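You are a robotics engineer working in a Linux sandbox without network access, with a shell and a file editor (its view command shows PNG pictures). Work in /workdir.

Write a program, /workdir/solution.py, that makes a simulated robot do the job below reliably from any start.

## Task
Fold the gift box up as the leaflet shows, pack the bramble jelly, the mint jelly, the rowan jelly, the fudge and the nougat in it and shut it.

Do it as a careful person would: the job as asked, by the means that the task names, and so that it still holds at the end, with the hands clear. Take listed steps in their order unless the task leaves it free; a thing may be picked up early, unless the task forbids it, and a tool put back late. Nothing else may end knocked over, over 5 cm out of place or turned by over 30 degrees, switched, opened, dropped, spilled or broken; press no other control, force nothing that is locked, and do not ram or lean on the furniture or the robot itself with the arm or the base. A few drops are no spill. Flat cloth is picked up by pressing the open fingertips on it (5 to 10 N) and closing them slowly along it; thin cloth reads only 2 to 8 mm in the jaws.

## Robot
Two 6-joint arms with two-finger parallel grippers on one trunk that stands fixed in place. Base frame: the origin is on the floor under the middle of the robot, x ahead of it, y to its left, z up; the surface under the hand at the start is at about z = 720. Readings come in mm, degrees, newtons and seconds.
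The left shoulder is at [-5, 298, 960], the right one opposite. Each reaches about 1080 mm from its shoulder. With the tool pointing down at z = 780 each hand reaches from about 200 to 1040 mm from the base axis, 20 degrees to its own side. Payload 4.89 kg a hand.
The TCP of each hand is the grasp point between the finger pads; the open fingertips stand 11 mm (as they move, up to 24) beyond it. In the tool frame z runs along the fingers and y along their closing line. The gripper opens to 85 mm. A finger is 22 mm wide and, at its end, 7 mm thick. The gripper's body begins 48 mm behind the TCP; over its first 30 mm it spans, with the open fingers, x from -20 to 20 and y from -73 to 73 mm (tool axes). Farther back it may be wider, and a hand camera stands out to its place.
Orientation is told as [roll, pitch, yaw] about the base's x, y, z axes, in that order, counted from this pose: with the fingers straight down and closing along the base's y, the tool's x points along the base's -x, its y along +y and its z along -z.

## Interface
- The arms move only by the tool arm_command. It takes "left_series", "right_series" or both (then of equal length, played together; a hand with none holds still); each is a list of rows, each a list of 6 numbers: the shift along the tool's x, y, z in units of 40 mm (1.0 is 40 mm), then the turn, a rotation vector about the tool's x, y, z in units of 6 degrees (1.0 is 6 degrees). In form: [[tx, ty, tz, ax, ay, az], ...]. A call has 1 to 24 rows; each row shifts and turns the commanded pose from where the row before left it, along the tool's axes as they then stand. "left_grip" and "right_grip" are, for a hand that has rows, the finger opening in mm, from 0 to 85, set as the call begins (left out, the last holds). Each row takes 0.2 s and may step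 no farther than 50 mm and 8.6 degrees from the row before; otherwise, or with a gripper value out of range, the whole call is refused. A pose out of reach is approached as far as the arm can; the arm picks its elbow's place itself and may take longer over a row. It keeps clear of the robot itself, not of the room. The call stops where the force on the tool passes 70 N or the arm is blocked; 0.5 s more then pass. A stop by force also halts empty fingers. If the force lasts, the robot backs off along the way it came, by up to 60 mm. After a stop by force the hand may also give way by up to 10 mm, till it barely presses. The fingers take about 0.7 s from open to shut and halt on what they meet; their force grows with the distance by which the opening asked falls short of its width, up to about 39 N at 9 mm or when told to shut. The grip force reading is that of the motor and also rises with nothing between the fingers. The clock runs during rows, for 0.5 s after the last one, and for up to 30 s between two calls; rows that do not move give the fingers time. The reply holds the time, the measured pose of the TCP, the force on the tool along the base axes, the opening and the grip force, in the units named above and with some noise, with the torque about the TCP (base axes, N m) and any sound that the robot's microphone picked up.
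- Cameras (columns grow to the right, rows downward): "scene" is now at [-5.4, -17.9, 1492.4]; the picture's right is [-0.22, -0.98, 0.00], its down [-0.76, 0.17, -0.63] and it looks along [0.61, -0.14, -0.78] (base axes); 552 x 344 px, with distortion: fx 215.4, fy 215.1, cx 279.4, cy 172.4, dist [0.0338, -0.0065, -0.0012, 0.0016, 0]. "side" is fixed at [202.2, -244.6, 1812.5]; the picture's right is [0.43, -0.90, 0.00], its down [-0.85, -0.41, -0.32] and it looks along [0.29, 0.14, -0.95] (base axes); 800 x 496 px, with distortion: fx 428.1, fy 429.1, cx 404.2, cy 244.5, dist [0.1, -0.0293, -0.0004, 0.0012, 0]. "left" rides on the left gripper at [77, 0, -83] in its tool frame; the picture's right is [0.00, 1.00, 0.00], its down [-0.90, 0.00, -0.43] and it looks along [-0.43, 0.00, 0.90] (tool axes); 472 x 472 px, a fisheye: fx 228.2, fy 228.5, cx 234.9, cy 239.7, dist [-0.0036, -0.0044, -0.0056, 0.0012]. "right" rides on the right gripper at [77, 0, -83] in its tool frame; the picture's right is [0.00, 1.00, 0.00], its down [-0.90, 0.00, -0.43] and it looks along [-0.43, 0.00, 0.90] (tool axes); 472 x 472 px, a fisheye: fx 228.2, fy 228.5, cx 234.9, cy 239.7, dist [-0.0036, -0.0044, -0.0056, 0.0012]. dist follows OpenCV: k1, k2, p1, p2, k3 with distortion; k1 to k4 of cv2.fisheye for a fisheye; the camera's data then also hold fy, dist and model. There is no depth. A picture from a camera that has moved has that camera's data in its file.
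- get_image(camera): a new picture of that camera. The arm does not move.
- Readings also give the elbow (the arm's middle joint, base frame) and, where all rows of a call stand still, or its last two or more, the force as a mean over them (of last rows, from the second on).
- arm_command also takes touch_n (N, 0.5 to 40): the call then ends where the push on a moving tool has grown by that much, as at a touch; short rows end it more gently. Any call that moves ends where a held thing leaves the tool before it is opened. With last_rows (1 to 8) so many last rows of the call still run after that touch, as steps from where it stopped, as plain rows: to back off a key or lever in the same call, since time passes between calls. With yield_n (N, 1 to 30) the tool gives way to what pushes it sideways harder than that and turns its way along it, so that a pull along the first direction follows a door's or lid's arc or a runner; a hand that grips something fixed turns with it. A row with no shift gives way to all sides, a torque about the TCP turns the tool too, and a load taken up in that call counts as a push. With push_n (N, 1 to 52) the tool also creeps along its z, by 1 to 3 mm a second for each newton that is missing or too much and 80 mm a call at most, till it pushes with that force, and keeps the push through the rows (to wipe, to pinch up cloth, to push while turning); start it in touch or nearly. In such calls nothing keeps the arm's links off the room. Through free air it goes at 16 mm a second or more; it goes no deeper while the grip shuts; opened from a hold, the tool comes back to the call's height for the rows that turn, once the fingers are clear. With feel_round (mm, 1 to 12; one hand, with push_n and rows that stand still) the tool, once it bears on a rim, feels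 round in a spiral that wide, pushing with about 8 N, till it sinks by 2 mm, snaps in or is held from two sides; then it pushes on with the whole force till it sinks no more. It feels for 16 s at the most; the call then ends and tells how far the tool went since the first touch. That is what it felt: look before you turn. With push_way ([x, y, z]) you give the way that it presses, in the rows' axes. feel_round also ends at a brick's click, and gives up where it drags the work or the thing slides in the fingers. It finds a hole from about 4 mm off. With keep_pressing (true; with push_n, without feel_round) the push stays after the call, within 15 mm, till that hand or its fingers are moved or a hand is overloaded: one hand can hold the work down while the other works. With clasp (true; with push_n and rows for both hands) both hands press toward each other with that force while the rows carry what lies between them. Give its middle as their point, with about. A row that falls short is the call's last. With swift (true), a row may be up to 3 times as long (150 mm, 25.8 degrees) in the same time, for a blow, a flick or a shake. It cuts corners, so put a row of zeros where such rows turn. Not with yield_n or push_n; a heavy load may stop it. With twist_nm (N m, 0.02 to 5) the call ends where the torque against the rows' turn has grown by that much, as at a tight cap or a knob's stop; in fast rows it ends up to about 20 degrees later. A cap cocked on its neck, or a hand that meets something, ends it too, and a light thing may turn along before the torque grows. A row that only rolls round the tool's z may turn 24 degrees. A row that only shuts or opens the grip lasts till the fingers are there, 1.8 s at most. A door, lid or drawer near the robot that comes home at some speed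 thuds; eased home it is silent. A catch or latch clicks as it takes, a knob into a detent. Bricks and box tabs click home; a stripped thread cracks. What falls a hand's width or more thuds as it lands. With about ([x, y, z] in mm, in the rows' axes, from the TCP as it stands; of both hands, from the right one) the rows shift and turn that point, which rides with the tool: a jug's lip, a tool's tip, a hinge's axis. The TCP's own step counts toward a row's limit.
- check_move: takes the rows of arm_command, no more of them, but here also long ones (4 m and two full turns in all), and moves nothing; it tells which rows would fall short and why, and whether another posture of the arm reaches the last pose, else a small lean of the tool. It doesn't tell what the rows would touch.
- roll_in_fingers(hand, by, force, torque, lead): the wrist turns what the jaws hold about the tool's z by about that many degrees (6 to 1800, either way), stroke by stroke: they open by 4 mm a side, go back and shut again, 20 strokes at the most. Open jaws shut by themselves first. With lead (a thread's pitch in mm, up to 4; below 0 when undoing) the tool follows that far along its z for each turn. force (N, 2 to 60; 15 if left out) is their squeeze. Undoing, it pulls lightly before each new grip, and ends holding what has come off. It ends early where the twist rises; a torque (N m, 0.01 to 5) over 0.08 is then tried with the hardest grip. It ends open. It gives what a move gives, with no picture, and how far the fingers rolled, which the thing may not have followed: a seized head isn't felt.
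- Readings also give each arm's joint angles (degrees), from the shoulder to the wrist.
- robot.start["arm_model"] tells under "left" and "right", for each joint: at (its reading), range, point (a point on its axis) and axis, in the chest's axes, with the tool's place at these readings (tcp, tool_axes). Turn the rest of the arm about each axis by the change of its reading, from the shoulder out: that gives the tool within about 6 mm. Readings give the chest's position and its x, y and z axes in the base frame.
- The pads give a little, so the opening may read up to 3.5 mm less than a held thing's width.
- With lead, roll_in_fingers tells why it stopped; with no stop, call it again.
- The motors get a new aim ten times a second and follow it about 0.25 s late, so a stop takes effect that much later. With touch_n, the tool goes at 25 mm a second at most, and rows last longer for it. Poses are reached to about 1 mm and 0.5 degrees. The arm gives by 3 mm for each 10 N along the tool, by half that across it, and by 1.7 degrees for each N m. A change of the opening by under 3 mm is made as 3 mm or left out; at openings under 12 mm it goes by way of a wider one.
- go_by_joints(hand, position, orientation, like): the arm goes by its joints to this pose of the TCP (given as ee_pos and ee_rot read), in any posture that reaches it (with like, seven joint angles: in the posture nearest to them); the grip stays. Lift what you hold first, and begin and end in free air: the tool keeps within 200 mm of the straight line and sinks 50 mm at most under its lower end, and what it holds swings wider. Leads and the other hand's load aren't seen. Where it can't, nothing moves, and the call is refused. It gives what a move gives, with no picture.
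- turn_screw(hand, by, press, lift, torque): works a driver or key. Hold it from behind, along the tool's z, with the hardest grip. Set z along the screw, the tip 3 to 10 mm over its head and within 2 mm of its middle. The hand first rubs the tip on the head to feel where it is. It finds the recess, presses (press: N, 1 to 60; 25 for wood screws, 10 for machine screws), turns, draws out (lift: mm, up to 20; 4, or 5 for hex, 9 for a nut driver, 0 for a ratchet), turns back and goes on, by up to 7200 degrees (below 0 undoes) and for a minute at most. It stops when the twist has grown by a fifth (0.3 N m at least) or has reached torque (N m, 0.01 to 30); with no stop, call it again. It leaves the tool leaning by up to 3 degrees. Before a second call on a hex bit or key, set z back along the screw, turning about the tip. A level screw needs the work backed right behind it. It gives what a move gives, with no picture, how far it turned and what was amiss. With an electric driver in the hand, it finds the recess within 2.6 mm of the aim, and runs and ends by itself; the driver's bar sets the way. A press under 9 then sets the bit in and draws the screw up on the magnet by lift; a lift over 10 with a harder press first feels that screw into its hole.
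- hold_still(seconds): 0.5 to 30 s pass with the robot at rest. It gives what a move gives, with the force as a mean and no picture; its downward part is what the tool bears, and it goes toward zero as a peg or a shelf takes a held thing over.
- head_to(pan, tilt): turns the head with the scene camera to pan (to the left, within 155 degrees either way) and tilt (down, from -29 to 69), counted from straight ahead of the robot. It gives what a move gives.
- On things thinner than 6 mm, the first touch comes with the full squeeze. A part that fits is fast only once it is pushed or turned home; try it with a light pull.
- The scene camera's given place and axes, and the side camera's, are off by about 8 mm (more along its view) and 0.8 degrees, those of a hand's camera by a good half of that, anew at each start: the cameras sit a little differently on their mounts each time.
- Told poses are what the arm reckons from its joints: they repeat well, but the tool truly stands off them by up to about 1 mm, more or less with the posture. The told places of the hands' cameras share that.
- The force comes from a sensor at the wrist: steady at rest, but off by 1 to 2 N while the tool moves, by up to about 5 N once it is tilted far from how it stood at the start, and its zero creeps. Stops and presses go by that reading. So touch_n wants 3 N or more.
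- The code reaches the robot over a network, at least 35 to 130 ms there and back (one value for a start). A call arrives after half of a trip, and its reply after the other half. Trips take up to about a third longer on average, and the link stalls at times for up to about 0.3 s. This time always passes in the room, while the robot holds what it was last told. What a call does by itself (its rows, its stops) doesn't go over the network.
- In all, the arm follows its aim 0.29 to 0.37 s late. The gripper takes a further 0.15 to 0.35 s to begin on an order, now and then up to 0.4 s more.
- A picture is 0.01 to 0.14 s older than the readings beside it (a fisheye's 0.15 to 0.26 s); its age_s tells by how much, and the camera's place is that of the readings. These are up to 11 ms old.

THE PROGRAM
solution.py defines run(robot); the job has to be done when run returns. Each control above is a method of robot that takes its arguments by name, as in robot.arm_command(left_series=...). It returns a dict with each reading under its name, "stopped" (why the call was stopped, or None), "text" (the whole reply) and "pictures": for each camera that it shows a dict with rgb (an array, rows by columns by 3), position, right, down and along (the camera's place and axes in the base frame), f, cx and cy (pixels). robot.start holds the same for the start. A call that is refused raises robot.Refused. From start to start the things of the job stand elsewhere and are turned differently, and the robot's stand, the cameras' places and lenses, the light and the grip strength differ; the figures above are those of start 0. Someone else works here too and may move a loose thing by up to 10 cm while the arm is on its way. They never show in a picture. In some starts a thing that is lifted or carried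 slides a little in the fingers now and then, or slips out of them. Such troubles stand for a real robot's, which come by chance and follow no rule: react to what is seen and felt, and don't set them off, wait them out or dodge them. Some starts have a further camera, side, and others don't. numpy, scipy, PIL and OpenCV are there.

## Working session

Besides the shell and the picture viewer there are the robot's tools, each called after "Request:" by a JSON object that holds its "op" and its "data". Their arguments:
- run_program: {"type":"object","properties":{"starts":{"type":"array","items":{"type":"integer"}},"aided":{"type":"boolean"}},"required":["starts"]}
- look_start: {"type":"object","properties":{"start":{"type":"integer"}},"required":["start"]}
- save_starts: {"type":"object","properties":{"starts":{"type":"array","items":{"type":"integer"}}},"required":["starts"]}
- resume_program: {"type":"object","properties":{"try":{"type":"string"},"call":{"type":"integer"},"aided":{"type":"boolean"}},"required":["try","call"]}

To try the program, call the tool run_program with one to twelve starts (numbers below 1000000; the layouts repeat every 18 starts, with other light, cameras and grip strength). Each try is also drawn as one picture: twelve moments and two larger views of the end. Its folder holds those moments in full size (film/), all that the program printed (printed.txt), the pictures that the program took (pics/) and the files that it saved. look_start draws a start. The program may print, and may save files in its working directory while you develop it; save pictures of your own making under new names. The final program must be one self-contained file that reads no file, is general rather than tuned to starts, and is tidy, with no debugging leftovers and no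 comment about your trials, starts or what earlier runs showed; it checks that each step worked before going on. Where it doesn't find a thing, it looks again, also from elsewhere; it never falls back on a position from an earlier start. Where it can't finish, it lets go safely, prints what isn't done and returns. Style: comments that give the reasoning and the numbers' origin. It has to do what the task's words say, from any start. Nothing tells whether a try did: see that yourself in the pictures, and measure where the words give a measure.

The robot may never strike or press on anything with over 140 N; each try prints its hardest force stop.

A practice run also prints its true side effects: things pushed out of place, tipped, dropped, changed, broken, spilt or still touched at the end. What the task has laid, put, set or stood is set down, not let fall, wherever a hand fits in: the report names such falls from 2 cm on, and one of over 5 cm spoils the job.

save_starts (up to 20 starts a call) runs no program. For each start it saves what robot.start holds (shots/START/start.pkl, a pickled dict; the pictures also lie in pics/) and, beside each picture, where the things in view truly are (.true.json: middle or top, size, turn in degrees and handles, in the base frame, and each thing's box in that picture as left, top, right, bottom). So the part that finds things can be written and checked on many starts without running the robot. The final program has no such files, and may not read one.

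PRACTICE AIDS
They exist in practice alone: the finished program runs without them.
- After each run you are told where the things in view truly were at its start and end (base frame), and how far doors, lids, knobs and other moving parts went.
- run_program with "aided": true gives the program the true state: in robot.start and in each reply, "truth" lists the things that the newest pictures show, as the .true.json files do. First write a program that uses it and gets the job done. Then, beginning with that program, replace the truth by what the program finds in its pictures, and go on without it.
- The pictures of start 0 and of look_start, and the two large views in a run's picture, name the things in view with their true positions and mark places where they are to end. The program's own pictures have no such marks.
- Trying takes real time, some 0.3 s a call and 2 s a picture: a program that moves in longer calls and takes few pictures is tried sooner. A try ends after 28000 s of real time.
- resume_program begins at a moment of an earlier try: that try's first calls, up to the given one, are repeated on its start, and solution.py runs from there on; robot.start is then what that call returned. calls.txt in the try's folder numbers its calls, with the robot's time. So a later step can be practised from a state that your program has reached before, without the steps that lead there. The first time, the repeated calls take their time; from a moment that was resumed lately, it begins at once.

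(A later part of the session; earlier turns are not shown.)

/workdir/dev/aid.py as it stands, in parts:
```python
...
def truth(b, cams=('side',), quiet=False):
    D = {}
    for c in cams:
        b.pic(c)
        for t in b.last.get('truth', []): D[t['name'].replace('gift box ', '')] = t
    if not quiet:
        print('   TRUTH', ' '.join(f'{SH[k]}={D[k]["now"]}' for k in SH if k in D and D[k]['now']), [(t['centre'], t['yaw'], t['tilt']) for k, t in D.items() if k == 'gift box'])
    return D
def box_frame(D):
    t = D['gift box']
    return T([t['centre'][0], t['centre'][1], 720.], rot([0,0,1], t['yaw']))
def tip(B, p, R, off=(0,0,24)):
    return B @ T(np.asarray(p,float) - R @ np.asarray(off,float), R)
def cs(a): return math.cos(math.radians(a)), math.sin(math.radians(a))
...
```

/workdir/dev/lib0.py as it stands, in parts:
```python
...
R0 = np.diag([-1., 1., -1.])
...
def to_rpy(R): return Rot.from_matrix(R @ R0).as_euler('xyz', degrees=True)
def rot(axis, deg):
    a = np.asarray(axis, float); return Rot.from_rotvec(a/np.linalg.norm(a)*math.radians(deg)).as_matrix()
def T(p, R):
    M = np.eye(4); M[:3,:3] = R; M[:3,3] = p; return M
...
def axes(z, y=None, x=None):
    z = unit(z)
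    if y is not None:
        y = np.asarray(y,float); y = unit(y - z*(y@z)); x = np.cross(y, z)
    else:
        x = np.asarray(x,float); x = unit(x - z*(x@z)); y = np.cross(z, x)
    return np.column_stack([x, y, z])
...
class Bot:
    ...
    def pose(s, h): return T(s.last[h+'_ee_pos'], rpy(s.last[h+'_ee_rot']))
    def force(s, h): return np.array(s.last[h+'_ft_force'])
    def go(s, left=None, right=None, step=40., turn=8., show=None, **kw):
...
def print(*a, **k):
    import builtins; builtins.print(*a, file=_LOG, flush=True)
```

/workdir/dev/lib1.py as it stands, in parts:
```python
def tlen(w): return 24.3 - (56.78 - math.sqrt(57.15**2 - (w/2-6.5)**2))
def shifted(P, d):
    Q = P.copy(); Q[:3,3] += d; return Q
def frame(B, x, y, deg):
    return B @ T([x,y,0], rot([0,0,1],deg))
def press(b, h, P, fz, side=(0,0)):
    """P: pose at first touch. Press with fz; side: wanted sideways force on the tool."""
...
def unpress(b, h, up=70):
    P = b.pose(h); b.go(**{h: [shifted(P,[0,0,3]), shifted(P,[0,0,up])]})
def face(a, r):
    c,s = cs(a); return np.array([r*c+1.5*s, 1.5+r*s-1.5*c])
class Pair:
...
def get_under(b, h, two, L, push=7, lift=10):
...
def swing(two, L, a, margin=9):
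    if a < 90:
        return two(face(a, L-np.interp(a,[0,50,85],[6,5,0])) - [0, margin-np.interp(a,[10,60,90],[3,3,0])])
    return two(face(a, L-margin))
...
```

View /workdir/pics/a.png

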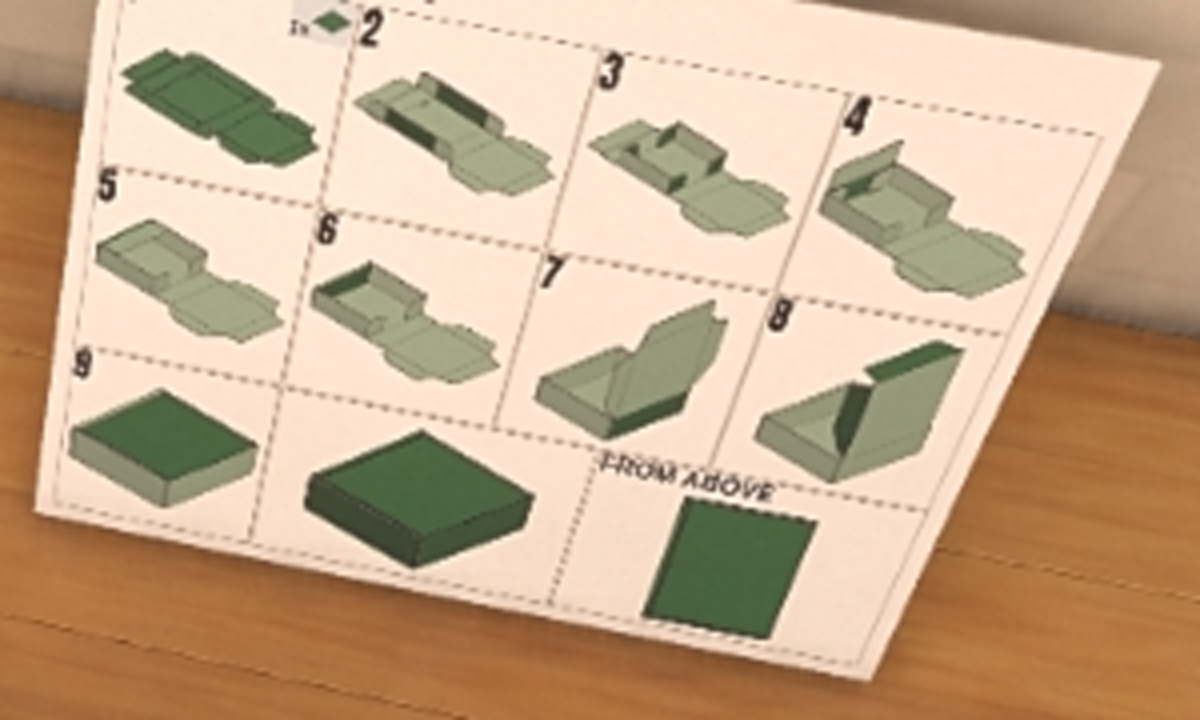

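```bash
cd /workdir; cat >> dev/lib1.py <<'EOF'
def ear(b, h, B, sx, sy, amax=138, dwell=8, r=40, z=20):
    hinge = np.array([sx*(96.6+5), sy*83.3])
    d = lambda a: np.array([-sx*cs(a)[1], sy*cs(a)[0]]); n = lambda a: np.array([sx*cs(a)[0], sy*cs(a)[1]])
    nx = n(135); nx = nx if nx[0] < 0 else -nx
    R = axes([0,0,-1], x=[*nx,0])
    def at(a, z=z, extra=0):
        rad = 11*abs(cs(a-135)[0]) + 14*abs(cs(a-135)[1])
        return tip(B, [*(hinge + r*d(a) + (1.5+rad+extra)*n(a)), z], R)
    g = lambda *p, **k: b.go(**{h: list(p)}, **k)
    g(at(0,90,18), **{h+'_grip':0}); g(at(0,z,18)); f0 = b.force(h)
    for lo,hi in ((0,45),(45,90),(90,amax)):
        g(*[at(a) for a in np.linspace(lo,hi,6)], step=8); print('ear', hi, B[:3,:3].T@(b.force(h)-f0))
    truth(b,(h,'side'))
    b.r.hold_still(seconds=dwell)
    g(*[at(a) for a in np.linspace(amax,65,8)], at(65,90))
    truth(b,(h,'side'))
EOF
cat > dev/e5.py <<'EOF'
def run(robot):
    b = Bot(robot)
    b.cmd['left'][:3,3] -= [2.4,0.6,12.6]
    D = truth(b); B = box_frame(D)
    ear(b,'right',B,-1,-1)
    ear(b,'right',B,1,-1)
    unpress(b,'left')
    b.go(left=tip(B,[0,200,150],R0))
    RR = rot([1,0,0], 35) @ R0
    press(b,'right',tip(B,[0,-35,3+1.5],RR),15)
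    ear(b,'left',B,-1,1)
    ear(b,'left',B,1,1)
    unpress(b,'right')
    b.go(left=tip(B,[0,150,150],R0), right=tip(B,[0,-200,150],R0)); truth(b,('left','right','side'))
EOF
cat dev/lib0.py dev/aid.py dev/lib1.py dev/e5.py > solution.py
```

```text
(no output)
```

Request:
{"op": "resume_program", "data": {"try": "016_start13", "call": 37, "aided": true}}

```text
start 13: the program ran to its end; ended at 184 s after 56 calls; force stops 0; side effects: none; picture: runs/017_start13/film.png
truly, at the start (base frame, mm): gift box middle [712.0, -84.0, 721.0], turned -2.0 degrees; bramble jelly middle [566.0, -392.0, 741.0], turned 47.0 degrees; gift box inside top [712.0, -83.0, 723.0], turned -2.0 degrees; mint jelly middle [852.0, -454.0, 741.0], turned -39.0 degrees; rowan jelly middle [759.0, -348.0, 741.0], turned 115.0 degrees; fudge middle [606.0, 310.0, 732.0], turned -125.0 degrees; nougat middle [900.0, 342.0, 732.0], turned 74.0 degrees; gift box left lid wing middle [608.0, 142.0, 721.0], turned to 0.0 degrees (shut 90.0, open 0.0); gift box left back ear middle [594.0, 31.0, 721.0], turned to 0.0 degrees (shut 90.0, open 0.0); gift box lid middle [720.0, 135.0, 721.0], turned to 0.0 degrees (shut 90.0, open 0.0); gift box back wall middle [716.0, 28.0, 721.0], turned to -0.0 degrees (shut 90.0, open 0.0); gift box left side middle [590.0, -80.0, 721.0], turned to 0.0 degrees (shut 90.0, open 0.0); gift box left front ear middle [586.0, -193.0, 721.0], turned to -0.0 degrees (shut 90.0, open 0.0); gift box inner wall middle [706.0, -254.0, 721.0], turned to -0.0 degrees (shut 90.0, open 0.0); gift box lid flap middle [723.0, 237.0, 721.0], turned to 0.0 degrees (shut 90.0, open 0.0); gift box wall top middle [707.0, -226.0, 721.0], turned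 to -0.0 degrees (shut 90.0, open 0.0)
truly, at the end (base frame, mm): gift box middle [714.0, -84.0, 722.0], turned -2.0 degrees; bramble jelly middle [566.0, -392.0, 741.0], turned 47.0 degrees; gift box inside top [714.0, -82.0, 723.0], turned -2.0 degrees; mint jelly middle [852.0, -454.0, 741.0], turned -39.0 degrees; rowan jelly middle [759.0, -348.0, 741.0], turned 115.0 degrees; fudge middle [606.0, 310.0, 732.0], turned -125.0 degrees; nougat middle [900.0, 342.0, 732.0], turned 74.0 degrees; gift box right back ear middle [791.0, 1.0, 753.0], turned to 82.0 degrees (shut 90.0, open 0.0); gift box left back ear middle [643.0, 5.0, 752.0], turned to 82.5 degrees (shut 90.0, open 0.0); gift box inner wall middle [709.0, -254.0, 722.0], turned to -0.0 degrees (shut 90.0, open 0.0); gift box back wall middle [717.0, 28.0, 722.0], turned to 0.0 degrees (shut 90.0, open 0.0); gift box wall top middle [710.0, -225.0, 722.0], turned to 0.0 degrees (shut 90.0, open 0.0); gift box lid middle [721.0, 135.0, 722.0], turned to -0.0 degrees (shut 90.0, open 0.0); gift box front wall middle [711.0, -196.0, 722.0], turned to 0.0 degrees (shut 90.0, open 0.0); gift box left front ear middle [638.0, -169.0, 752.0], turned to 82.5 degrees (shut 90.0, open 0.0); gift box right front ear middle [785.0, -174.0, 753.0], turned to 81.2 degrees (shut 90.0, open 0.0)
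truly, parts that move: gift box left lid wing turns from 90 (shut) to 0 (open) degrees: 0 at the start, 0 to 0 on the way, 0 at the end; gift box left back ear turns from 90 (shut) to 0 (open) degrees: 0 at the start, -1.4 to 139.4 on the way, 82.5 at the end; gift box lid turns from 90 (shut) to 0 (open) degrees: 0 at the start, 0 to 0 on the way, -0 at the end; gift box back wall turns from 90 (shut) to 0 (open) degrees: -0 at the start, -0 to -0 on the way, 0 at the end; gift box left side turns from 90 (shut) to 0 (open) degrees: 0 at the start, 0 to 135 on the way, 78.3 at the end; gift box left front ear turns from 90 (shut) to 0 (open) degrees: -0 at the start, -1.4 to 139.6 on the way, 82.5 at the end; gift box inner wall turns from 90 (shut) to 0 (open) degrees: -0 at the start, -0 to -0 on the way, -0 at the end; gift box lid flap turns from 90 (shut) to 0 (open) degrees: 0 at the start, 0 to 0 on the way, 0 at the end
```

```bash
cd /workdir; d=$(ls -d runs/* | tail -1); echo $d; cat $d/log.txt; tail -1 $d/calls.txt; ls $d/pics | grep png | tail -4
```

```text
runs/017_start13
   TRUTH LS=79.6 RS=78.6 LBE=-1.4 [([713.0, -84.0, 721.0], -2.0, 0)]
ear 45 [-1.6 -0.7  0. ]
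ear 90 [-0.3 -1.   0.2]
ear 138 [ 0.3 -0.7 -0.1]
   TRUTH LS=79.7 RS=78.6 LFE=139.6 LBE=-1.4 [([713.0, -84.0, 721.0], -2.0, 0)]
   TRUTH LS=78.0 RS=78.6 LFE=82.6 LBE=-1.4 [([714.0, -84.0, 721.0], -2.0, 0)]
ear 45 [ 1.7 -0.1  0.4]
ear 90 [ 0.9 -0.9  0.3]
ear 138 [-0.5 -1.1  0.1]
   TRUTH LS=78.0 RS=78.9 RFE=137.6 LBE=-1.4 [([714.0, -84.0, 721.0], -2.0, 0)]
   TRUTH LS=78.0 RS=77.0 RFE=81.2 LBE=-1.3 [([714.0, -84.0, 721.0], -2.0, 0)]
press right [-2.3  1.2 15.3]
ear 45 [-1.2  0.6 -0.2]
ear 90 [-0.2  1.   0.1]
ear 138 [ 0.8  1.5 -0.2]
   TRUTH LS=80.1 RS=77.0 LFE=82.5 RFE=81.2 LBE=139.4 [([714.0, -84.0, 721.0], -2.0, 0)]
   TRUTH LS=78.3 RS=77.0 LFE=82.5 RFE=81.2 LBE=82.5 [([714.0, -84.0, 721.0], -2.0, 0)]
ear 45 [ 0.5  0.9 -0.3]
ear 90 [ 0.6  1.3 -0.6]
ear 138 [-0.8  0.9  0.4]
   TRUTH LS=78.3 RS=79.0 LFE=82.5 RFE=81.2 RBE=138.7 [([714.0, -84.0, 721.0], -2.0, 0)]
   TRUTH LS=78.3 RS=76.8 LFE=82.5 RFE=81.2 RBE=82.0 [([714.0, -84.0, 721.0], -2.0, 0)]
   TRUTH LFE=82.5 RFE=81.2 LBE=82.5 RBE=82.0 [([714.0, -84.0, 722.0], -2.0, 0)]
93 184.1 s get_image
111_side.png
114_left.png
115_right.png
116_side.png
```

```bash
cd /workdir; cat > dev/m.py <<'EOF'
import sys, cv2, numpy as np, glob
# usage: m.py run n[:x0,y0,x1,y1] ... -> pics/a.png
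d = sorted(glob.glob('/workdir/runs/%s*' % sys.argv[1]))[-1] if sys.argv[1] != '-' else sorted(glob.glob('/workdir/runs/*'))[-1]
H = 472; ims = []
for a in sys.argv[2:]:
    n, *c = a.split(':')
    fs = sorted(glob.glob(d+'/pics/*.png'))
    f = fs[int(n)] if n[0] == '-' else [x for x in fs if x.split('/')[-1].startswith(n)][0]
    im = cv2.imread(f)
    if c: x0,y0,x1,y1 = map(int, c[0].split(',')); im = im[y0:y1, x0:x1]
    im = cv2.resize(im, (int(im.shape[1]*H/im.shape[0]), H), interpolation=cv2.INTER_CUBIC)
    cv2.putText(im, f.split('/')[-1][:-4], (4,16), 0, .5, (0,255,255), 1); ims.append(im)
rows = [[]]
for im in ims:
    if sum(i.shape[1] for i in rows[-1]) + im.shape[1] > 1500: rows.append([])
    rows[-1].append(im)
rows = [np.hstack(r) for r in rows if r]; W = max(r.shape[1] for r in rows)
cv2.imwrite('/workdir/pics/a.png', np.vstack([np.pad(r, ((0,0),(0,W-r.shape[1]),(0,0))) for r in rows]))
EOF
python3 dev/m.py - 114 115 116:300,170,560,400
```

```text
(no output)
```

View /workdir/pics/a.png

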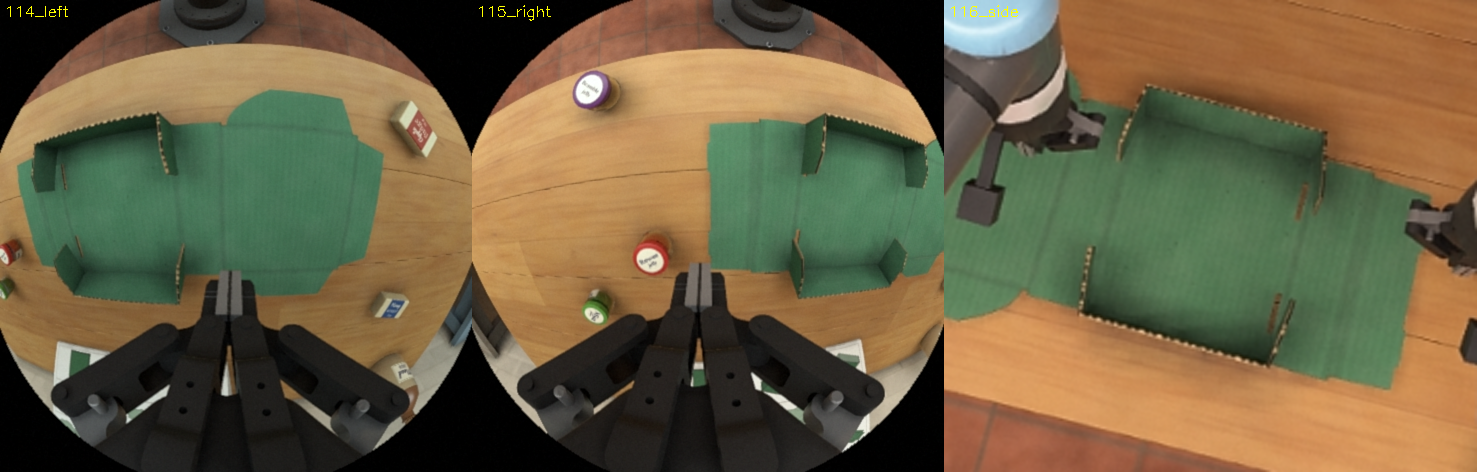

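```bash
cd /workdir; python3 - <<'EOF'
import re
s=open('dev/aid.py').read()
s+='''
def TT(b, tag, h='right', cams=('right','side'), B=None):
    print(f'[{b.n}]', tag, 'F', b.force(h), 'w', b.last[h+'_grip_width'], 'err', b.pose(h)[:3,3]-b.cmd[h][:3,3], snd(b)); return truth(b, cams)
def snd(b): return [l for l in b.last['text'].split('\\n') if re.search('sound|heard|click|thud', l)]
import re
'''
open('dev/aid.py','w').write(s)
EOF
cat > dev/e6.py <<'EOF'
def run(robot):
    b = Bot(robot)
    D = truth(b); B = box_frame(D)
    RL = rot([1,0,0], -25) @ R0
    press(b,'left',tip(B,[0,45,3+1.5],RL),25,B[:2,1]*0)
    B = box_frame(truth(b,('left',)))
    H = frame(B,0,-86.5,-90); two = Pair(H,46); L=108
    g = lambda *p, **k: b.go(right=list(p), **k)
    get_under(b,'right',two,L,push=6); TT(b,'under')
    g(*[swing(two,L,a) for a in np.r_[8:30:2]]); TT(b,'30')
    g(*[swing(two,L,a) for a in np.r_[30:61:3]]); TT(b,'60')
    g(*[swing(two,L-1,a) for a in np.r_[63:97:3]]); TT(b,'96')
    def top(a, r=44):   # a: total angle of the inner wall
        w = (a-90)/2
        return np.array([-7*cs(w)[1], 52.4+7*cs(w)[0]]) + face(a, r) - [0,1.5]
    g(*[two(top(a)) for a in np.r_[110:141:5]]); TT(b,'140')
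    g(*[two(top(a)) for a in np.r_[145:181:5]]); TT(b,'180')
EOF
cat dev/lib0.py dev/aid.py dev/lib1.py dev/e6.py > solution.py
```

```text
(no output)
```

Request:
{"op": "resume_program", "data": {"try": "017_start13", "call": 93, "aided": true}}

```text
start 13: the program ran to its end; ended at 219 s after 30 calls; force stops 0; side effects: gift box is still touched; gift box inner is still touched; picture: runs/018_start13/film.png
truly, at the start (base frame, mm): gift box middle [712.0, -84.0, 721.0], turned -2.0 degrees; bramble jelly middle [566.0, -392.0, 741.0], turned 47.0 degrees; gift box inside top [712.0, -83.0, 723.0], turned -2.0 degrees; mint jelly middle [852.0, -454.0, 741.0], turned -39.0 degrees; rowan jelly middle [759.0, -348.0, 741.0], turned 115.0 degrees; fudge middle [606.0, 310.0, 732.0], turned -125.0 degrees; nougat middle [900.0, 342.0, 732.0], turned 74.0 degrees; gift box left lid wing middle [608.0, 142.0, 721.0], turned to 0.0 degrees (shut 90.0, open 0.0); gift box left back ear middle [594.0, 31.0, 721.0], turned to 0.0 degrees (shut 90.0, open 0.0); gift box lid middle [720.0, 135.0, 721.0], turned to 0.0 degrees (shut 90.0, open 0.0); gift box back wall middle [716.0, 28.0, 721.0], turned to -0.0 degrees (shut 90.0, open 0.0); gift box left side middle [590.0, -80.0, 721.0], turned to 0.0 degrees (shut 90.0, open 0.0); gift box left front ear middle [586.0, -193.0, 721.0], turned to -0.0 degrees (shut 90.0, open 0.0); gift box inner wall middle [706.0, -254.0, 721.0], turned to -0.0 degrees (shut 90.0, open 0.0); gift box lid flap middle [723.0, 237.0, 721.0], turned to 0.0 degrees (shut 90.0, open 0.0); gift box wall top middle [707.0, -226.0, 721.0], turned to -0.0 degrees (shut 90.0, open 0.0)
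truly, at the end (base frame, mm): gift box middle [714.0, -83.0, 721.0], turned -2.0 degrees; bramble jelly middle [566.0, -392.0, 741.0], turned 47.0 degrees; gift box inside top [714.0, -81.0, 723.0], turned -2.0 degrees; mint jelly middle [852.0, -454.0, 741.0], turned -39.0 degrees; rowan jelly middle [694.0, -328.0, 741.0], turned 108.0 degrees; fudge middle [606.0, 310.0, 732.0], turned -125.0 degrees; nougat middle [900.0, 342.0, 732.0], turned 74.0 degrees; gift box inner wall middle [713.0, -136.0, 780.0], turned to 22.5 degrees (shut 90.0, open 0.0); gift box wall top middle [712.0, -164.0, 774.0], turned to 54.3 degrees (shut 90.0, open 0.0); gift box back wall middle [718.0, 29.0, 721.0], turned to 0.0 degrees (shut 90.0, open 0.0); gift box front wall middle [712.0, -168.0, 747.0], turned to 93.3 degrees (shut 90.0, open 0.0); gift box left back ear middle [644.0, 6.0, 751.0], turned to 82.5 degrees (shut 90.0, open 0.0); gift box right back ear middle [790.0, 2.0, 751.0], turned to 82.0 degrees (shut 90.0, open 0.0); gift box left front ear middle [638.0, -153.0, 751.0], turned to 112.3 degrees (shut 90.0, open 0.0); gift box right front ear middle [786.0, -157.0, 751.0], turned to 112.5 degrees (shut 90.0, open 0.0); gift box left side middle [614.0, -80.0, 747.0], turned to 80.4 degrees (shut 90.0, open 0.0)
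truly, parts that move: gift box left lid wing turns from 90 (shut) to 0 (open) degrees: 0 at the start, 0 to 0 on the way, 0 at the end; gift box left back ear turns from 90 (shut) to 0 (open) degrees: 0 at the start, -1.4 to 139.4 on the way, 82.5 at the end; gift box lid turns from 90 (shut) to 0 (open) degrees: 0 at the start, 0 to 0 on the way, -0 at the end; gift box back wall turns from 90 (shut) to 0 (open) degrees: -0 at the start, -0 to -0 on the way, 0 at the end; gift box left side turns from 90 (shut) to 0 (open) degrees: 0 at the start, 0 to 91.9 on the way, 80.4 at the end; gift box left front ear turns from 90 (shut) to 0 (open) degrees: -0 at the start, -1.4 to 139.6 on the way, 112.3 at the end; gift box inner wall turns from 90 (shut) to 0 (open) degrees: -0 at the start, -0 to 22.5 on the way, 22.5 at the end; gift box lid flap turns from 90 (shut) to 0 (open) degrees: 0 at the start, 0 to 0 on the way, 0 at the end
```

```bash
cd /workdir; d=$(ls -d runs/* | tail -1); echo $d; cat $d/log.txt; tail -1 $d/calls.txt; python3 dev/m.py - -2 -1:300,170,560,400
```

```text
runs/018_start13
   TRUTH LFE=82.5 RFE=81.2 LBE=82.5 RBE=82.0 [([714.0, -84.0, 722.0], -2.0, 0)]
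press left [-1.6 -0.3 24.6]
   TRUTH LS=78.3 RS=76.8 LFE=82.5 RFE=81.2 LBE=82.5 RBE=82.0 [([714.0, -84.0, 721.0], -2.0, 0)]
table [-0.5 -1.   2.6]
push [ -0.7 -11.8   3.8]
over [-1.5 -9.8  0.5]
both [ 2.2 -6.3 -0.1]
[13] under F [ 2.  -6.6  0. ] w 46.2 err [-0.3 -2.3  0.1] []
   TRUTH LS=78.3 RS=76.8 LFE=82.5 LBE=82.5 RBE=82.0 FW=3.6 WT=3.2 IW=2.7 [([714.0, -83.0, 721.0], -2.0, 0)]
[16] 30 F [ 0.3 -2.3 -1.8] w 46.2 err [-1.5 -0.7 -0.4] []
   TRUTH LS=78.3 RS=76.8 LFE=82.5 LBE=82.5 RBE=82.0 FW=20.7 WT=8.9 IW=7.7 [([714.0, -83.0, 721.0], -2.0, 0)]
[19] 60 F [-0.5 -1.5 -1.5] w 46.2 err [-1.  -0.9 -0.4] []
   TRUTH LS=78.3 RS=76.8 LFE=82.5 LBE=82.5 RBE=82.0 FW=50.9 WT=8.7 IW=7.6 [([714.0, -83.0, 721.0], -2.0, 0)]
[22] 96 F [ 0.7 -1.2  0.8] w 46.2 err [-1.4 -0.7  0.7] []
   TRUTH LS=77.5 LFE=89.0 RFE=89.0 LBE=82.5 RBE=82.0 FW=87.9 WT=7.8 IW=6.9 [([714.0, -83.0, 721.0], -2.0, 0)]
[25] 140 F [-1.  -1.9  3.8] w 46.6 err [-0.8 -0.3  2.3] []
   TRUTH LS=77.2 LFE=110.6 RFE=107.9 LBE=82.5 RBE=82.0 FW=94.4 WT=23.1 IW=13.4 [([714.0, -83.0, 721.0], -2.0, 0)]
[28] 180 F [-1.1  0.8  9.3] w 46.6 err [-1.   1.1  4.9] []
   TRUTH LS=80.4 LFE=112.3 RFE=112.5 LBE=82.5 RBE=82.0 FW=93.4 WT=54.3 IW=22.4 [([714.0, -83.0, 721.0], -2.0, 0)]
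123 218.6 s get_image
```

View /workdir/pics/a.png

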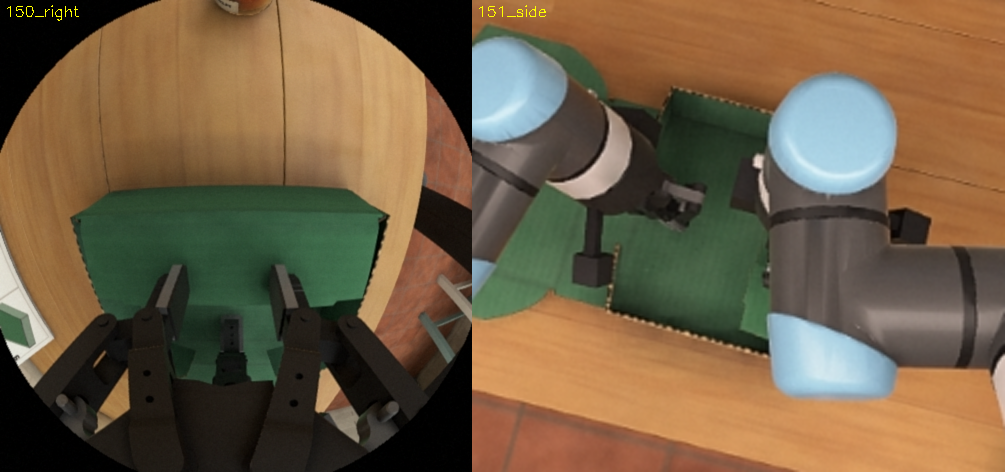

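```bash
cd /workdir; cat > dev/e7.py <<'EOF'
def run(robot):
    b = Bot(robot)
    b.cmd['right'][:3,3] -= [-1,1.1,4.9]
    B = box_frame(truth(b,('right',)))
    g = lambda *p, **k: b.go(right=list(p), **k)
    Rb = np.linalg.inv(B) @ b.cmd['right']; w=46
    p = (Rb @ [0, w/2+2.4, tlen(w), 1])[:3]; print(p, to_rpy(Rb[:3,:3]))
    def inner(p, yaw, w, tilt=0): return tip(B, p, rot([0,0,1],yaw) @ rot([1,0,0],-tilt) @ R0, (0,w/2+2.4,tlen(w)))
    p1 = np.array([p[0], -44, p[2]-4])
    g(inner(p+[0,3,-2],90,w,5), inner(p1+[0,0,0],80,w,14), inner(p1,0,w,14)); TT(b,'pivot')
    def arc(f, r=38): return np.array([p[0], -79.5+r*cs(f)[0]+1.5*cs(f)[1]+2.4, 52.4-r*cs(f)[1]+1.5*cs(f)[0]])
    w=52
    g(inner(arc(10),0,w,7), inner(arc(20),0,w,0), right_grip=w, step=4); TT(b,'20')
    for f in (35,50,62,74,84):
        w = round(arc(f)[1]-2.4+88)
        g(*[inner(arc(f),0,w)]*2, right_grip=w, step=4); TT(b,f)
    g(*[inner(arc(90),0,10)]*3, right_grip=0, step=4); TT(b,'shut')
    g(*[b.cmd['right']]*3, right_grip=30); TT(b,'open')
    g(shifted(b.cmd['right'],[0,0,120])); TT(b,'up')
EOF
cat dev/lib0.py dev/aid.py dev/lib1.py dev/e7.py > solution.py
```

```text
(no output)
```

Request:
{"op": "resume_program", "data": {"try": "018_start13", "call": 123, "aided": true}}

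```text
start 13: the program ran to its end; ended at 246 s after 31 calls; force stops 0; side effects: gift box is still touched; picture: runs/019_start13/film.png
truly, at the start (base frame, mm): gift box middle [712.0, -84.0, 721.0], turned -2.0 degrees; bramble jelly middle [566.0, -392.0, 741.0], turned 47.0 degrees; gift box inside top [712.0, -83.0, 723.0], turned -2.0 degrees; mint jelly middle [852.0, -454.0, 741.0], turned -39.0 degrees; rowan jelly middle [759.0, -348.0, 741.0], turned 115.0 degrees; fudge middle [606.0, 310.0, 732.0], turned -125.0 degrees; nougat middle [900.0, 342.0, 732.0], turned 74.0 degrees; gift box left lid wing middle [608.0, 142.0, 721.0], turned to 0.0 degrees (shut 90.0, open 0.0); gift box left back ear middle [594.0, 31.0, 721.0], turned to 0.0 degrees (shut 90.0, open 0.0); gift box lid middle [720.0, 135.0, 721.0], turned to 0.0 degrees (shut 90.0, open 0.0); gift box back wall middle [716.0, 28.0, 721.0], turned to -0.0 degrees (shut 90.0, open 0.0); gift box left side middle [590.0, -80.0, 721.0], turned to 0.0 degrees (shut 90.0, open 0.0); gift box left front ear middle [586.0, -193.0, 721.0], turned to -0.0 degrees (shut 90.0, open 0.0); gift box inner wall middle [706.0, -254.0, 721.0], turned to -0.0 degrees (shut 90.0, open 0.0); gift box lid flap middle [723.0, 237.0, 721.0], turned to 0.0 degrees (shut 90.0, open 0.0); gift box wall top middle [707.0, -226.0, 721.0], turned to -0.0 degrees (shut 90.0, open 0.0)
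truly, at the end (base frame, mm): gift box middle [714.0, -83.0, 721.0], turned -2.0 degrees; bramble jelly middle [566.0, -392.0, 741.0], turned 47.0 degrees; gift box inside top [714.0, -82.0, 723.0], turned -2.0 degrees; mint jelly middle [852.0, -454.0, 741.0], turned -39.0 degrees; rowan jelly middle [694.0, -328.0, 741.0], turned 108.0 degrees; fudge middle [606.0, 310.0, 732.0], turned -125.0 degrees; nougat middle [900.0, 342.0, 732.0], turned 74.0 degrees; gift box back wall middle [718.0, 29.0, 722.0], turned to 0.0 degrees (shut 90.0, open 0.0); gift box inner wall middle [711.0, -194.0, 793.0], turned to 23.1 degrees (shut 90.0, open 0.0); gift box left back ear middle [644.0, 6.0, 752.0], turned to 82.5 degrees (shut 90.0, open 0.0); gift box right back ear middle [790.0, 2.0, 752.0], turned to 82.0 degrees (shut 90.0, open 0.0); gift box wall top middle [711.0, -201.0, 766.0], turned to 32.2 degrees (shut 90.0, open 0.0); gift box left side middle [613.0, -80.0, 747.0], turned to 80.0 degrees (shut 90.0, open 0.0); gift box right side middle [816.0, -86.0, 747.0], turned to 79.0 degrees (shut 90.0, open 0.0); gift box left front ear middle [639.0, -168.0, 752.0], turned to 82.6 degrees (shut 90.0, open 0.0); gift box front wall middle [711.0, -186.0, 742.0], turned to 52.5 degrees (shut 90.0, open 0.0)
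truly, parts that move: gift box left lid wing turns from 90 (shut) to 0 (open) degrees: 0 at the start, 0 to 0 on the way, 0 at the end; gift box left back ear turns from 90 (shut) to 0 (open) degrees: 0 at the start, 0 to 82.5 on the way, 82.5 at the end; gift box lid turns from 90 (shut) to 0 (open) degrees: 0 at the start, 0 to 0 on the way, -0 at the end; gift box back wall turns from 90 (shut) to 0 (open) degrees: -0 at the start, -0 to -0 on the way, 0 at the end; gift box left side turns from 90 (shut) to 0 (open) degrees: 0 at the start, 0 to 83.8 on the way, 80 at the end; gift box left front ear turns from 90 (shut) to 0 (open) degrees: -0 at the start, -0 to 112.3 on the way, 82.6 at the end; gift box inner wall turns from 90 (shut) to 0 (open) degrees: -0 at the start, -0 to 45.1 on the way, 23.1 at the end; gift box lid flap turns from 90 (shut) to 0 (open) degrees: 0 at the start, 0 to 0 on the way, 0 at the end
```

```bash
cd /workdir; d=$(ls -d runs/* | tail -1); echo $d; cat $d/log.txt; tail -1 $d/calls.txt; python3 dev/m.py - -8 -2 -1:300,170,560,400
```

```text
runs/019_start13
   TRUTH LS=80.4 LFE=112.3 RFE=112.5 LBE=82.5 RBE=82.0 FW=93.3 WT=54.3 IW=22.6 [([714.0, -83.0, 721.0], -2.0, 0)]
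[-25.4 -49.3  58.6] [-0.1 -0.4 90.3]
[2] pivot F [-0.8  3.2  7.3] w 47.7 err [-1.7  1.2  3.3] []
   TRUTH LS=81.5 RS=81.5 LFE=112.2 LBE=82.5 RBE=82.0 FW=92.7 WT=52.1 IW=31.5 [([714.0, -83.0, 721.0], -2.0, 0)]
[5] 20 F [-1.   1.9  9.2] w 55.9 err [-1.2  0.5  4.9] []
   TRUTH LS=83.7 LFE=99.1 RFE=99.4 LBE=82.5 RBE=82.0 FW=82.7 WT=57.0 IW=42.6 [([714.0, -83.0, 721.0], -2.0, 0)]
[8] 35 F [ 1.4 -0.7  8.8] w 46.6 err [-0.6 -0.8  5.4] []
   TRUTH LS=83.6 LFE=97.0 RFE=97.5 LBE=82.5 RBE=82.0 FW=91.0 WT=54.9 IW=37.5 [([714.0, -83.0, 721.0], -2.0, 0)]
[11] 50 F [-0.2 -2.5  9.6] w 43.7 err [-0.7 -1.2  5.2] []
   TRUTH LS=83.4 LFE=95.9 RFE=95.9 LBE=82.5 RBE=82.0 FW=90.5 WT=53.2 IW=33.5 [([714.0, -83.0, 721.0], -2.0, 0)]
[14] 62 F [-0.1  0.4  9. ] w 44.4 err [-0.7  0.3  5.3] []
   TRUTH LS=83.2 LFE=93.3 RFE=93.4 LBE=82.5 RBE=82.0 FW=88.4 WT=54.7 IW=36.6 [([714.0, -83.0, 721.0], -2.0, 0)]
[17] 74 F [0.4 1.6 9.8] w 44.8 err [-0.8  0.2  5.9] []
   TRUTH LS=83.1 LFE=88.7 RFE=88.7 LBE=82.5 RBE=82.0 FW=84.6 WT=56.8 IW=40.6 [([714.0, -83.0, 721.0], -2.0, 0)]
[20] 84 F [1.2 6.2 9.8] w 45.1 err [-0.6  2.   5.7] []
   TRUTH LS=83.6 LFE=88.4 RFE=88.4 LBE=82.5 RBE=82.0 FW=82.6 WT=57.4 IW=43.5 [([714.0, -83.0, 721.0], -2.0, 0)]
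[23] shut F [1.4 9.7 9.6] w 45.5 err [-0.9  3.3  5.4] []
   TRUTH LS=83.8 LFE=88.2 RFE=88.2 LBE=82.5 RBE=82.0 FW=81.7 WT=57.5 IW=45.1 [([714.0, -83.0, 721.0], -2.0, 0)]
[26] open F [1.2 0.7 2.3] w 44.8 err [-0.9  3.1  6.6] []
   TRUTH LS=83.6 LFE=88.3 RFE=88.3 LBE=82.5 RBE=82.0 FW=82.1 WT=57.4 IW=43.7 [([714.0, -83.0, 721.0], -2.0, 0)]
STOPPED stopped in row 3 (right hand): the held thing left the tool; the commanded pose is now the measured one
[29] up F [-0.8  0.2 -0.8] w 30.0 err [0. 0. 0.] []
   TRUTH LS=80.0 RS=79.0 LFE=82.6 LBE=82.5 RBE=82.0 FW=52.5 WT=32.2 IW=23.1 [([714.0, -83.0, 721.0], -2.0, 0)]
154 245.6 s get_image
```

View /workdir/pics/a.png

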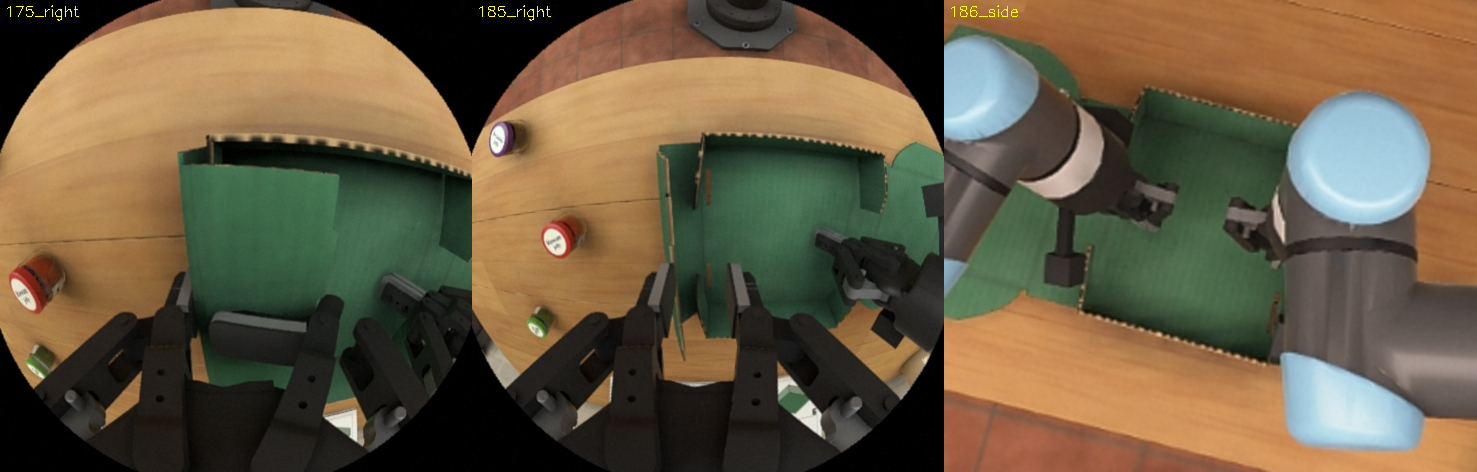

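```bash
cd /workdir; grep -n "" runs/018_start13/calls.txt | sed -n '112,123p'; cat > dev/e8.py <<'EOF'
def run(robot):
    b = Bot(robot)
    b.cmd['right'][:3,3] -= [-1.4,-0.7,0.7]
    B = box_frame(truth(b,('right',)))
    g = lambda *p, **k: b.go(right=list(p), **k)
    H = frame(B,0,-86.5,-90)
    Rv = axes([0,0,-1], x=[1,0,0])
    def top(a, r=43):   # a: total angle of the inner wall
        w = min((a-90)*.6, 75)
        return np.array([-7*cs(w)[1], 52.4+7*cs(w)[0]]) + face(a, r) - [0,1.5]
    def shut(a):
        c = top(a); return tip(H,[c[0],0,c[1]],Rv,(np.interp(a,[165,190],[-11,11]),0,24.3))
    g(*[shut(a) for a in np.r_[110:141:5]], right_grip=0); TT(b,'140')
    g(*[shut(a) for a in np.r_[145:181:5]]); TT(b,'180')
    g(*[shut(a) for a in np.r_[185:211:5]]); TT(b,'210')
    g(*[shut(a) for a in np.r_[215:226:5]]); TT(b,'225')
    b.r.hold_still(seconds=8)
    g(*[shut(a) for a in np.r_[220:109:-10]], tip(H,[40,0,105],Rv), tip(H,[60,0,130],Rv)); TT(b,'free')
EOF
cat dev/lib0.py dev/aid.py dev/lib1.py dev/e8.py > solution.py
```

```text
112:112 209.8 s arm_command
113:113 209.9 s get_image
114:114 210.0 s get_image
115:115 213.3 s arm_command
116:116 213.5 s get_image
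117:117 213.6 s get_image
118:118 215.8 s arm_command
119:119 215.9 s get_image
120:120 216.0 s get_image
121:121 218.4 s arm_command
122:122 218.5 s get_image
123:123 218.6 s get_image
```

Request:
{"op": "resume_program", "data": {"try": "018_start13", "call": 117, "aided": true}}

```text
start 13: the program ran to its end; ended at 235 s after 17 calls; force stops 0; side effects: gift box is still touched; picture: runs/020_start13/film.png
truly, at the start (base frame, mm): gift box middle [712.0, -84.0, 721.0], turned -2.0 degrees; bramble jelly middle [566.0, -392.0, 741.0], turned 47.0 degrees; gift box inside top [712.0, -83.0, 723.0], turned -2.0 degrees; mint jelly middle [852.0, -454.0, 741.0], turned -39.0 degrees; rowan jelly middle [759.0, -348.0, 741.0], turned 115.0 degrees; fudge middle [606.0, 310.0, 732.0], turned -125.0 degrees; nougat middle [900.0, 342.0, 732.0], turned 74.0 degrees; gift box left lid wing middle [608.0, 142.0, 721.0], turned to 0.0 degrees (shut 90.0, open 0.0); gift box left back ear middle [594.0, 31.0, 721.0], turned to 0.0 degrees (shut 90.0, open 0.0); gift box lid middle [720.0, 135.0, 721.0], turned to 0.0 degrees (shut 90.0, open 0.0); gift box back wall middle [716.0, 28.0, 721.0], turned to -0.0 degrees (shut 90.0, open 0.0); gift box left side middle [590.0, -80.0, 721.0], turned to 0.0 degrees (shut 90.0, open 0.0); gift box left front ear middle [586.0, -193.0, 721.0], turned to -0.0 degrees (shut 90.0, open 0.0); gift box inner wall middle [706.0, -254.0, 721.0], turned to -0.0 degrees (shut 90.0, open 0.0); gift box lid flap middle [723.0, 237.0, 721.0], turned to 0.0 degrees (shut 90.0, open 0.0); gift box wall top middle [707.0, -226.0, 721.0], turned to -0.0 degrees (shut 90.0, open 0.0)
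truly, at the end (base frame, mm): gift box middle [714.0, -83.0, 721.0], turned -2.0 degrees; bramble jelly middle [566.0, -392.0, 741.0], turned 47.0 degrees; gift box inside top [715.0, -81.0, 723.0], turned -2.0 degrees; mint jelly middle [852.0, -454.0, 741.0], turned -39.0 degrees; rowan jelly middle [694.0, -328.0, 741.0], turned 108.0 degrees; fudge middle [606.0, 310.0, 732.0], turned -125.0 degrees; nougat middle [900.0, 342.0, 732.0], turned 74.0 degrees; gift box inner wall middle [711.0, -189.0, 790.0], turned to 44.8 degrees (shut 90.0, open 0.0); gift box back wall middle [718.0, 29.0, 721.0], turned to 0.0 degrees (shut 90.0, open 0.0); gift box left back ear middle [644.0, 6.0, 752.0], turned to 82.5 degrees (shut 90.0, open 0.0); gift box right back ear middle [791.0, 2.0, 752.0], turned to 82.0 degrees (shut 90.0, open 0.0); gift box wall top middle [711.0, -201.0, 766.0], turned to 23.2 degrees (shut 90.0, open 0.0); gift box front wall middle [711.0, -185.0, 742.0], turned to 53.2 degrees (shut 90.0, open 0.0); gift box left side middle [614.0, -80.0, 747.0], turned to 80.0 degrees (shut 90.0, open 0.0); gift box left front ear middle [640.0, -168.0, 752.0], turned to 82.6 degrees (shut 90.0, open 0.0); gift box right front ear middle [785.0, -173.0, 752.0], turned to 81.2 degrees (shut 90.0, open 0.0)
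truly, parts that move: gift box left lid wing turns from 90 (shut) to 0 (open) degrees: 0 at the start, 0 to 0 on the way, 0 at the end; gift box left back ear turns from 90 (shut) to 0 (open) degrees: 0 at the start, 0 to 82.5 on the way, 82.5 at the end; gift box lid turns from 90 (shut) to 0 (open) degrees: 0 at the start, 0 to 0 on the way, -0 at the end; gift box back wall turns from 90 (shut) to 0 (open) degrees: -0 at the start, -0 to -0 on the way, 0 at the end; gift box left side turns from 90 (shut) to 0 (open) degrees: 0 at the start, 0 to 85.3 on the way, 80 at the end; gift box left front ear turns from 90 (shut) to 0 (open) degrees: -0 at the start, -0 to 114.2 on the way, 82.6 at the end; gift box inner wall turns from 90 (shut) to 0 (open) degrees: -0 at the start, -0 to 86.8 on the way, 44.8 at the end; gift box lid flap turns from 90 (shut) to 0 (open) degrees: 0 at the start, 0 to 0 on the way, 0 at the end
```

```bash
cd /workdir; d=$(ls -d runs/* | tail -1); echo $d; cat $d/log.txt; tail -1 $d/calls.txt; python3 dev/m.py - -4 -2 -1:300,170,560,400
```

```text
runs/020_start13
   TRUTH LS=77.5 LFE=89.0 RFE=89.0 LBE=82.5 RBE=82.0 FW=87.9 WT=7.7 IW=6.9 [([714.0, -83.0, 721.0], -2.0, 0)]
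[2] 140 F [-1.9 -2.6  3.8] w 0.0 err [-1.1 -0.7  1.8] []
   TRUTH LS=77.2 LFE=112.3 RFE=109.0 LBE=82.5 RBE=82.0 FW=94.6 WT=24.7 IW=13.2 [([714.0, -83.0, 721.0], -2.0, 0)]
[5] 180 F [ 0.2 -6.   9.8] w 0.0 err [ 0.5 -2.1  5.8] []
   TRUTH LS=79.0 LFE=114.2 RFE=114.3 LBE=82.5 RBE=82.0 FW=94.5 WT=42.1 IW=37.1 [([714.0, -83.0, 721.0], -2.0, 0)]
[8] 210 F [-6.  -8.4 44.5] w 0.0 err [ 0.9 -1.  21.6] []
   TRUTH LS=80.7 LFE=113.8 RFE=114.0 LBE=82.5 RBE=82.0 FW=93.9 WT=33.7 IW=55.7 [([714.0, -83.0, 721.0], -2.0, 0)]
[11] 225 F [-10.1   5.3  58.2] w 0.0 err [ 0.8  4.6 29.1] []
   TRUTH LS=81.9 LFE=113.4 RFE=113.5 LBE=82.5 RBE=82.0 FW=93.3 WT=32.0 IW=61.2 [([714.0, -83.0, 721.0], -2.0, 0)]
STOPPED stopped in row 11 (right hand): the held thing left the tool; the commanded pose is now the measured one
[14] free F [-0.1  0.4 -0.6] w 0.0 err [0. 0. 0.] []
   TRUTH LS=80.0 LFE=82.6 RFE=81.2 LBE=82.5 RBE=82.0 FW=53.2 WT=23.2 IW=44.8 [([714.0, -83.0, 721.0], -2.0, 0)]
134 234.7 s get_image
```

```bash
cd /workdir; cat > dev/e8.py <<'EOF'
def chain(t1, tot, r=50):
    u = lambda a: np.array(cs(a)); t2 = min(.6*(tot-t1), 75)
    return 50.9*u(t1) + 7*u(t1+t2) + face(tot, r)
def run(robot):
    b = Bot(robot)
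    b.cmd['right'][:3,3] -= [-1.4,-0.7,0.7]
    B = box_frame(truth(b,('right',)))
    g = lambda *p, **k: b.go(right=list(p), **k)
    H = frame(B,0,-86.5,-90)
    Rv = axes([0,0,-1], x=[1,0,0])
    def at(c, off=0, dz=0): return tip(H,[c[0],0,c[1]+dz],Rv,(off,0,24.3))
    def on(t1, tot): return at(chain(t1,tot),0,-2) if tot <= 180 else at(chain(t1,tot,39),11,-2.5)
    g(*[at(chain(93,a,45),-11) for a in (110,115,120,125)], on(94,140), right_grip=0, step=6); TT(b,'140')
    g(*[on(t,a) for t,a in zip(np.linspace(94,82,5),np.linspace(140,150,5))]); TT(b,'150')
    g(*[on(80,a) for a in np.r_[155:181:5]]); TT(b,'180')
    g(*[on(80,a) for a in np.r_[185:201:5]]); TT(b,'200')
    g(*[on(80,a) for a in np.r_[205:216:5]]); TT(b,'215')
    b.r.hold_still(seconds=8)
    g(*[on(80,a) for a in np.r_[210:139:-10]], on(70,125), on(60,110), at([20,115]), step=8); TT(b,'free')
EOF
cat dev/lib0.py dev/aid.py dev/lib1.py dev/e8.py > solution.py
```

```text
(no output)
```

Request:
{"op": "resume_program", "data": {"try": "018_start13", "call": 117, "aided": true}}

```text
start 13: the program ran to its end; ended at 236 s after 20 calls; force stops 0; side effects: gift box is still touched; picture: runs/021_start13/film.png
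truly, at the start (base frame, mm): gift box middle [712.0, -84.0, 721.0], turned -2.0 degrees; bramble jelly middle [566.0, -392.0, 741.0], turned 47.0 degrees; gift box inside top [712.0, -83.0, 723.0], turned -2.0 degrees; mint jelly middle [852.0, -454.0, 741.0], turned -39.0 degrees; rowan jelly middle [759.0, -348.0, 741.0], turned 115.0 degrees; fudge middle [606.0, 310.0, 732.0], turned -125.0 degrees; nougat middle [900.0, 342.0, 732.0], turned 74.0 degrees; gift box left lid wing middle [608.0, 142.0, 721.0], turned to 0.0 degrees (shut 90.0, open 0.0); gift box left back ear middle [594.0, 31.0, 721.0], turned to 0.0 degrees (shut 90.0, open 0.0); gift box lid middle [720.0, 135.0, 721.0], turned to 0.0 degrees (shut 90.0, open 0.0); gift box back wall middle [716.0, 28.0, 721.0], turned to -0.0 degrees (shut 90.0, open 0.0); gift box left side middle [590.0, -80.0, 721.0], turned to 0.0 degrees (shut 90.0, open 0.0); gift box left front ear middle [586.0, -193.0, 721.0], turned to -0.0 degrees (shut 90.0, open 0.0); gift box inner wall middle [706.0, -254.0, 721.0], turned to -0.0 degrees (shut 90.0, open 0.0); gift box lid flap middle [723.0, 237.0, 721.0], turned to 0.0 degrees (shut 90.0, open 0.0); gift box wall top middle [707.0, -226.0, 721.0], turned to -0.0 degrees (shut 90.0, open 0.0)
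truly, at the end (base frame, mm): gift box middle [714.0, -83.0, 721.0], turned -2.0 degrees; bramble jelly middle [566.0, -392.0, 741.0], turned 47.0 degrees; gift box inside top [714.0, -82.0, 723.0], turned -2.0 degrees; mint jelly middle [852.0, -454.0, 741.0], turned -39.0 degrees; rowan jelly middle [694.0, -328.0, 741.0], turned 108.0 degrees; fudge middle [606.0, 310.0, 732.0], turned -125.0 degrees; nougat middle [900.0, 342.0, 732.0], turned 74.0 degrees; gift box back wall middle [718.0, 29.0, 721.0], turned to 0.0 degrees (shut 90.0, open 0.0); gift box inner wall middle [711.0, -186.0, 788.0], turned to 35.2 degrees (shut 90.0, open 0.0); gift box left back ear middle [644.0, 6.0, 752.0], turned to 82.5 degrees (shut 90.0, open 0.0); gift box right back ear middle [791.0, 1.0, 752.0], turned to 82.0 degrees (shut 90.0, open 0.0); gift box wall top middle [711.0, -202.0, 765.0], turned to 40.8 degrees (shut 90.0, open 0.0); gift box front wall middle [711.0, -186.0, 742.0], turned to 51.3 degrees (shut 90.0, open 0.0); gift box left front ear middle [639.0, -168.0, 752.0], turned to 82.6 degrees (shut 90.0, open 0.0); gift box right front ear middle [785.0, -173.0, 752.0], turned to 81.2 degrees (shut 90.0, open 0.0); gift box left side middle [613.0, -80.0, 747.0], turned to 80.0 degrees (shut 90.0, open 0.0)
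truly, parts that move: gift box left lid wing turns from 90 (shut) to 0 (open) degrees: 0 at the start, 0 to 0 on the way, 0 at the end; gift box left back ear turns from 90 (shut) to 0 (open) degrees: 0 at the start, 0 to 82.5 on the way, 82.5 at the end; gift box lid turns from 90 (shut) to 0 (open) degrees: 0 at the start, 0 to 0 on the way, 0 at the end; gift box back wall turns from 90 (shut) to 0 (open) degrees: -0 at the start, -0 to -0 on the way, 0 at the end; gift box left side turns from 90 (shut) to 0 (open) degrees: 0 at the start, 0 to 89.2 on the way, 80 at the end; gift box left front ear turns from 90 (shut) to 0 (open) degrees: -0 at the start, -0 to 117.8 on the way, 82.6 at the end; gift box inner wall turns from 90 (shut) to 0 (open) degrees: -0 at the start, -0 to 62.7 on the way, 35.2 at the end; gift box lid flap turns from 90 (shut) to 0 (open) degrees: 0 at the start, 0 to 0 on the way, 0 at the end
```

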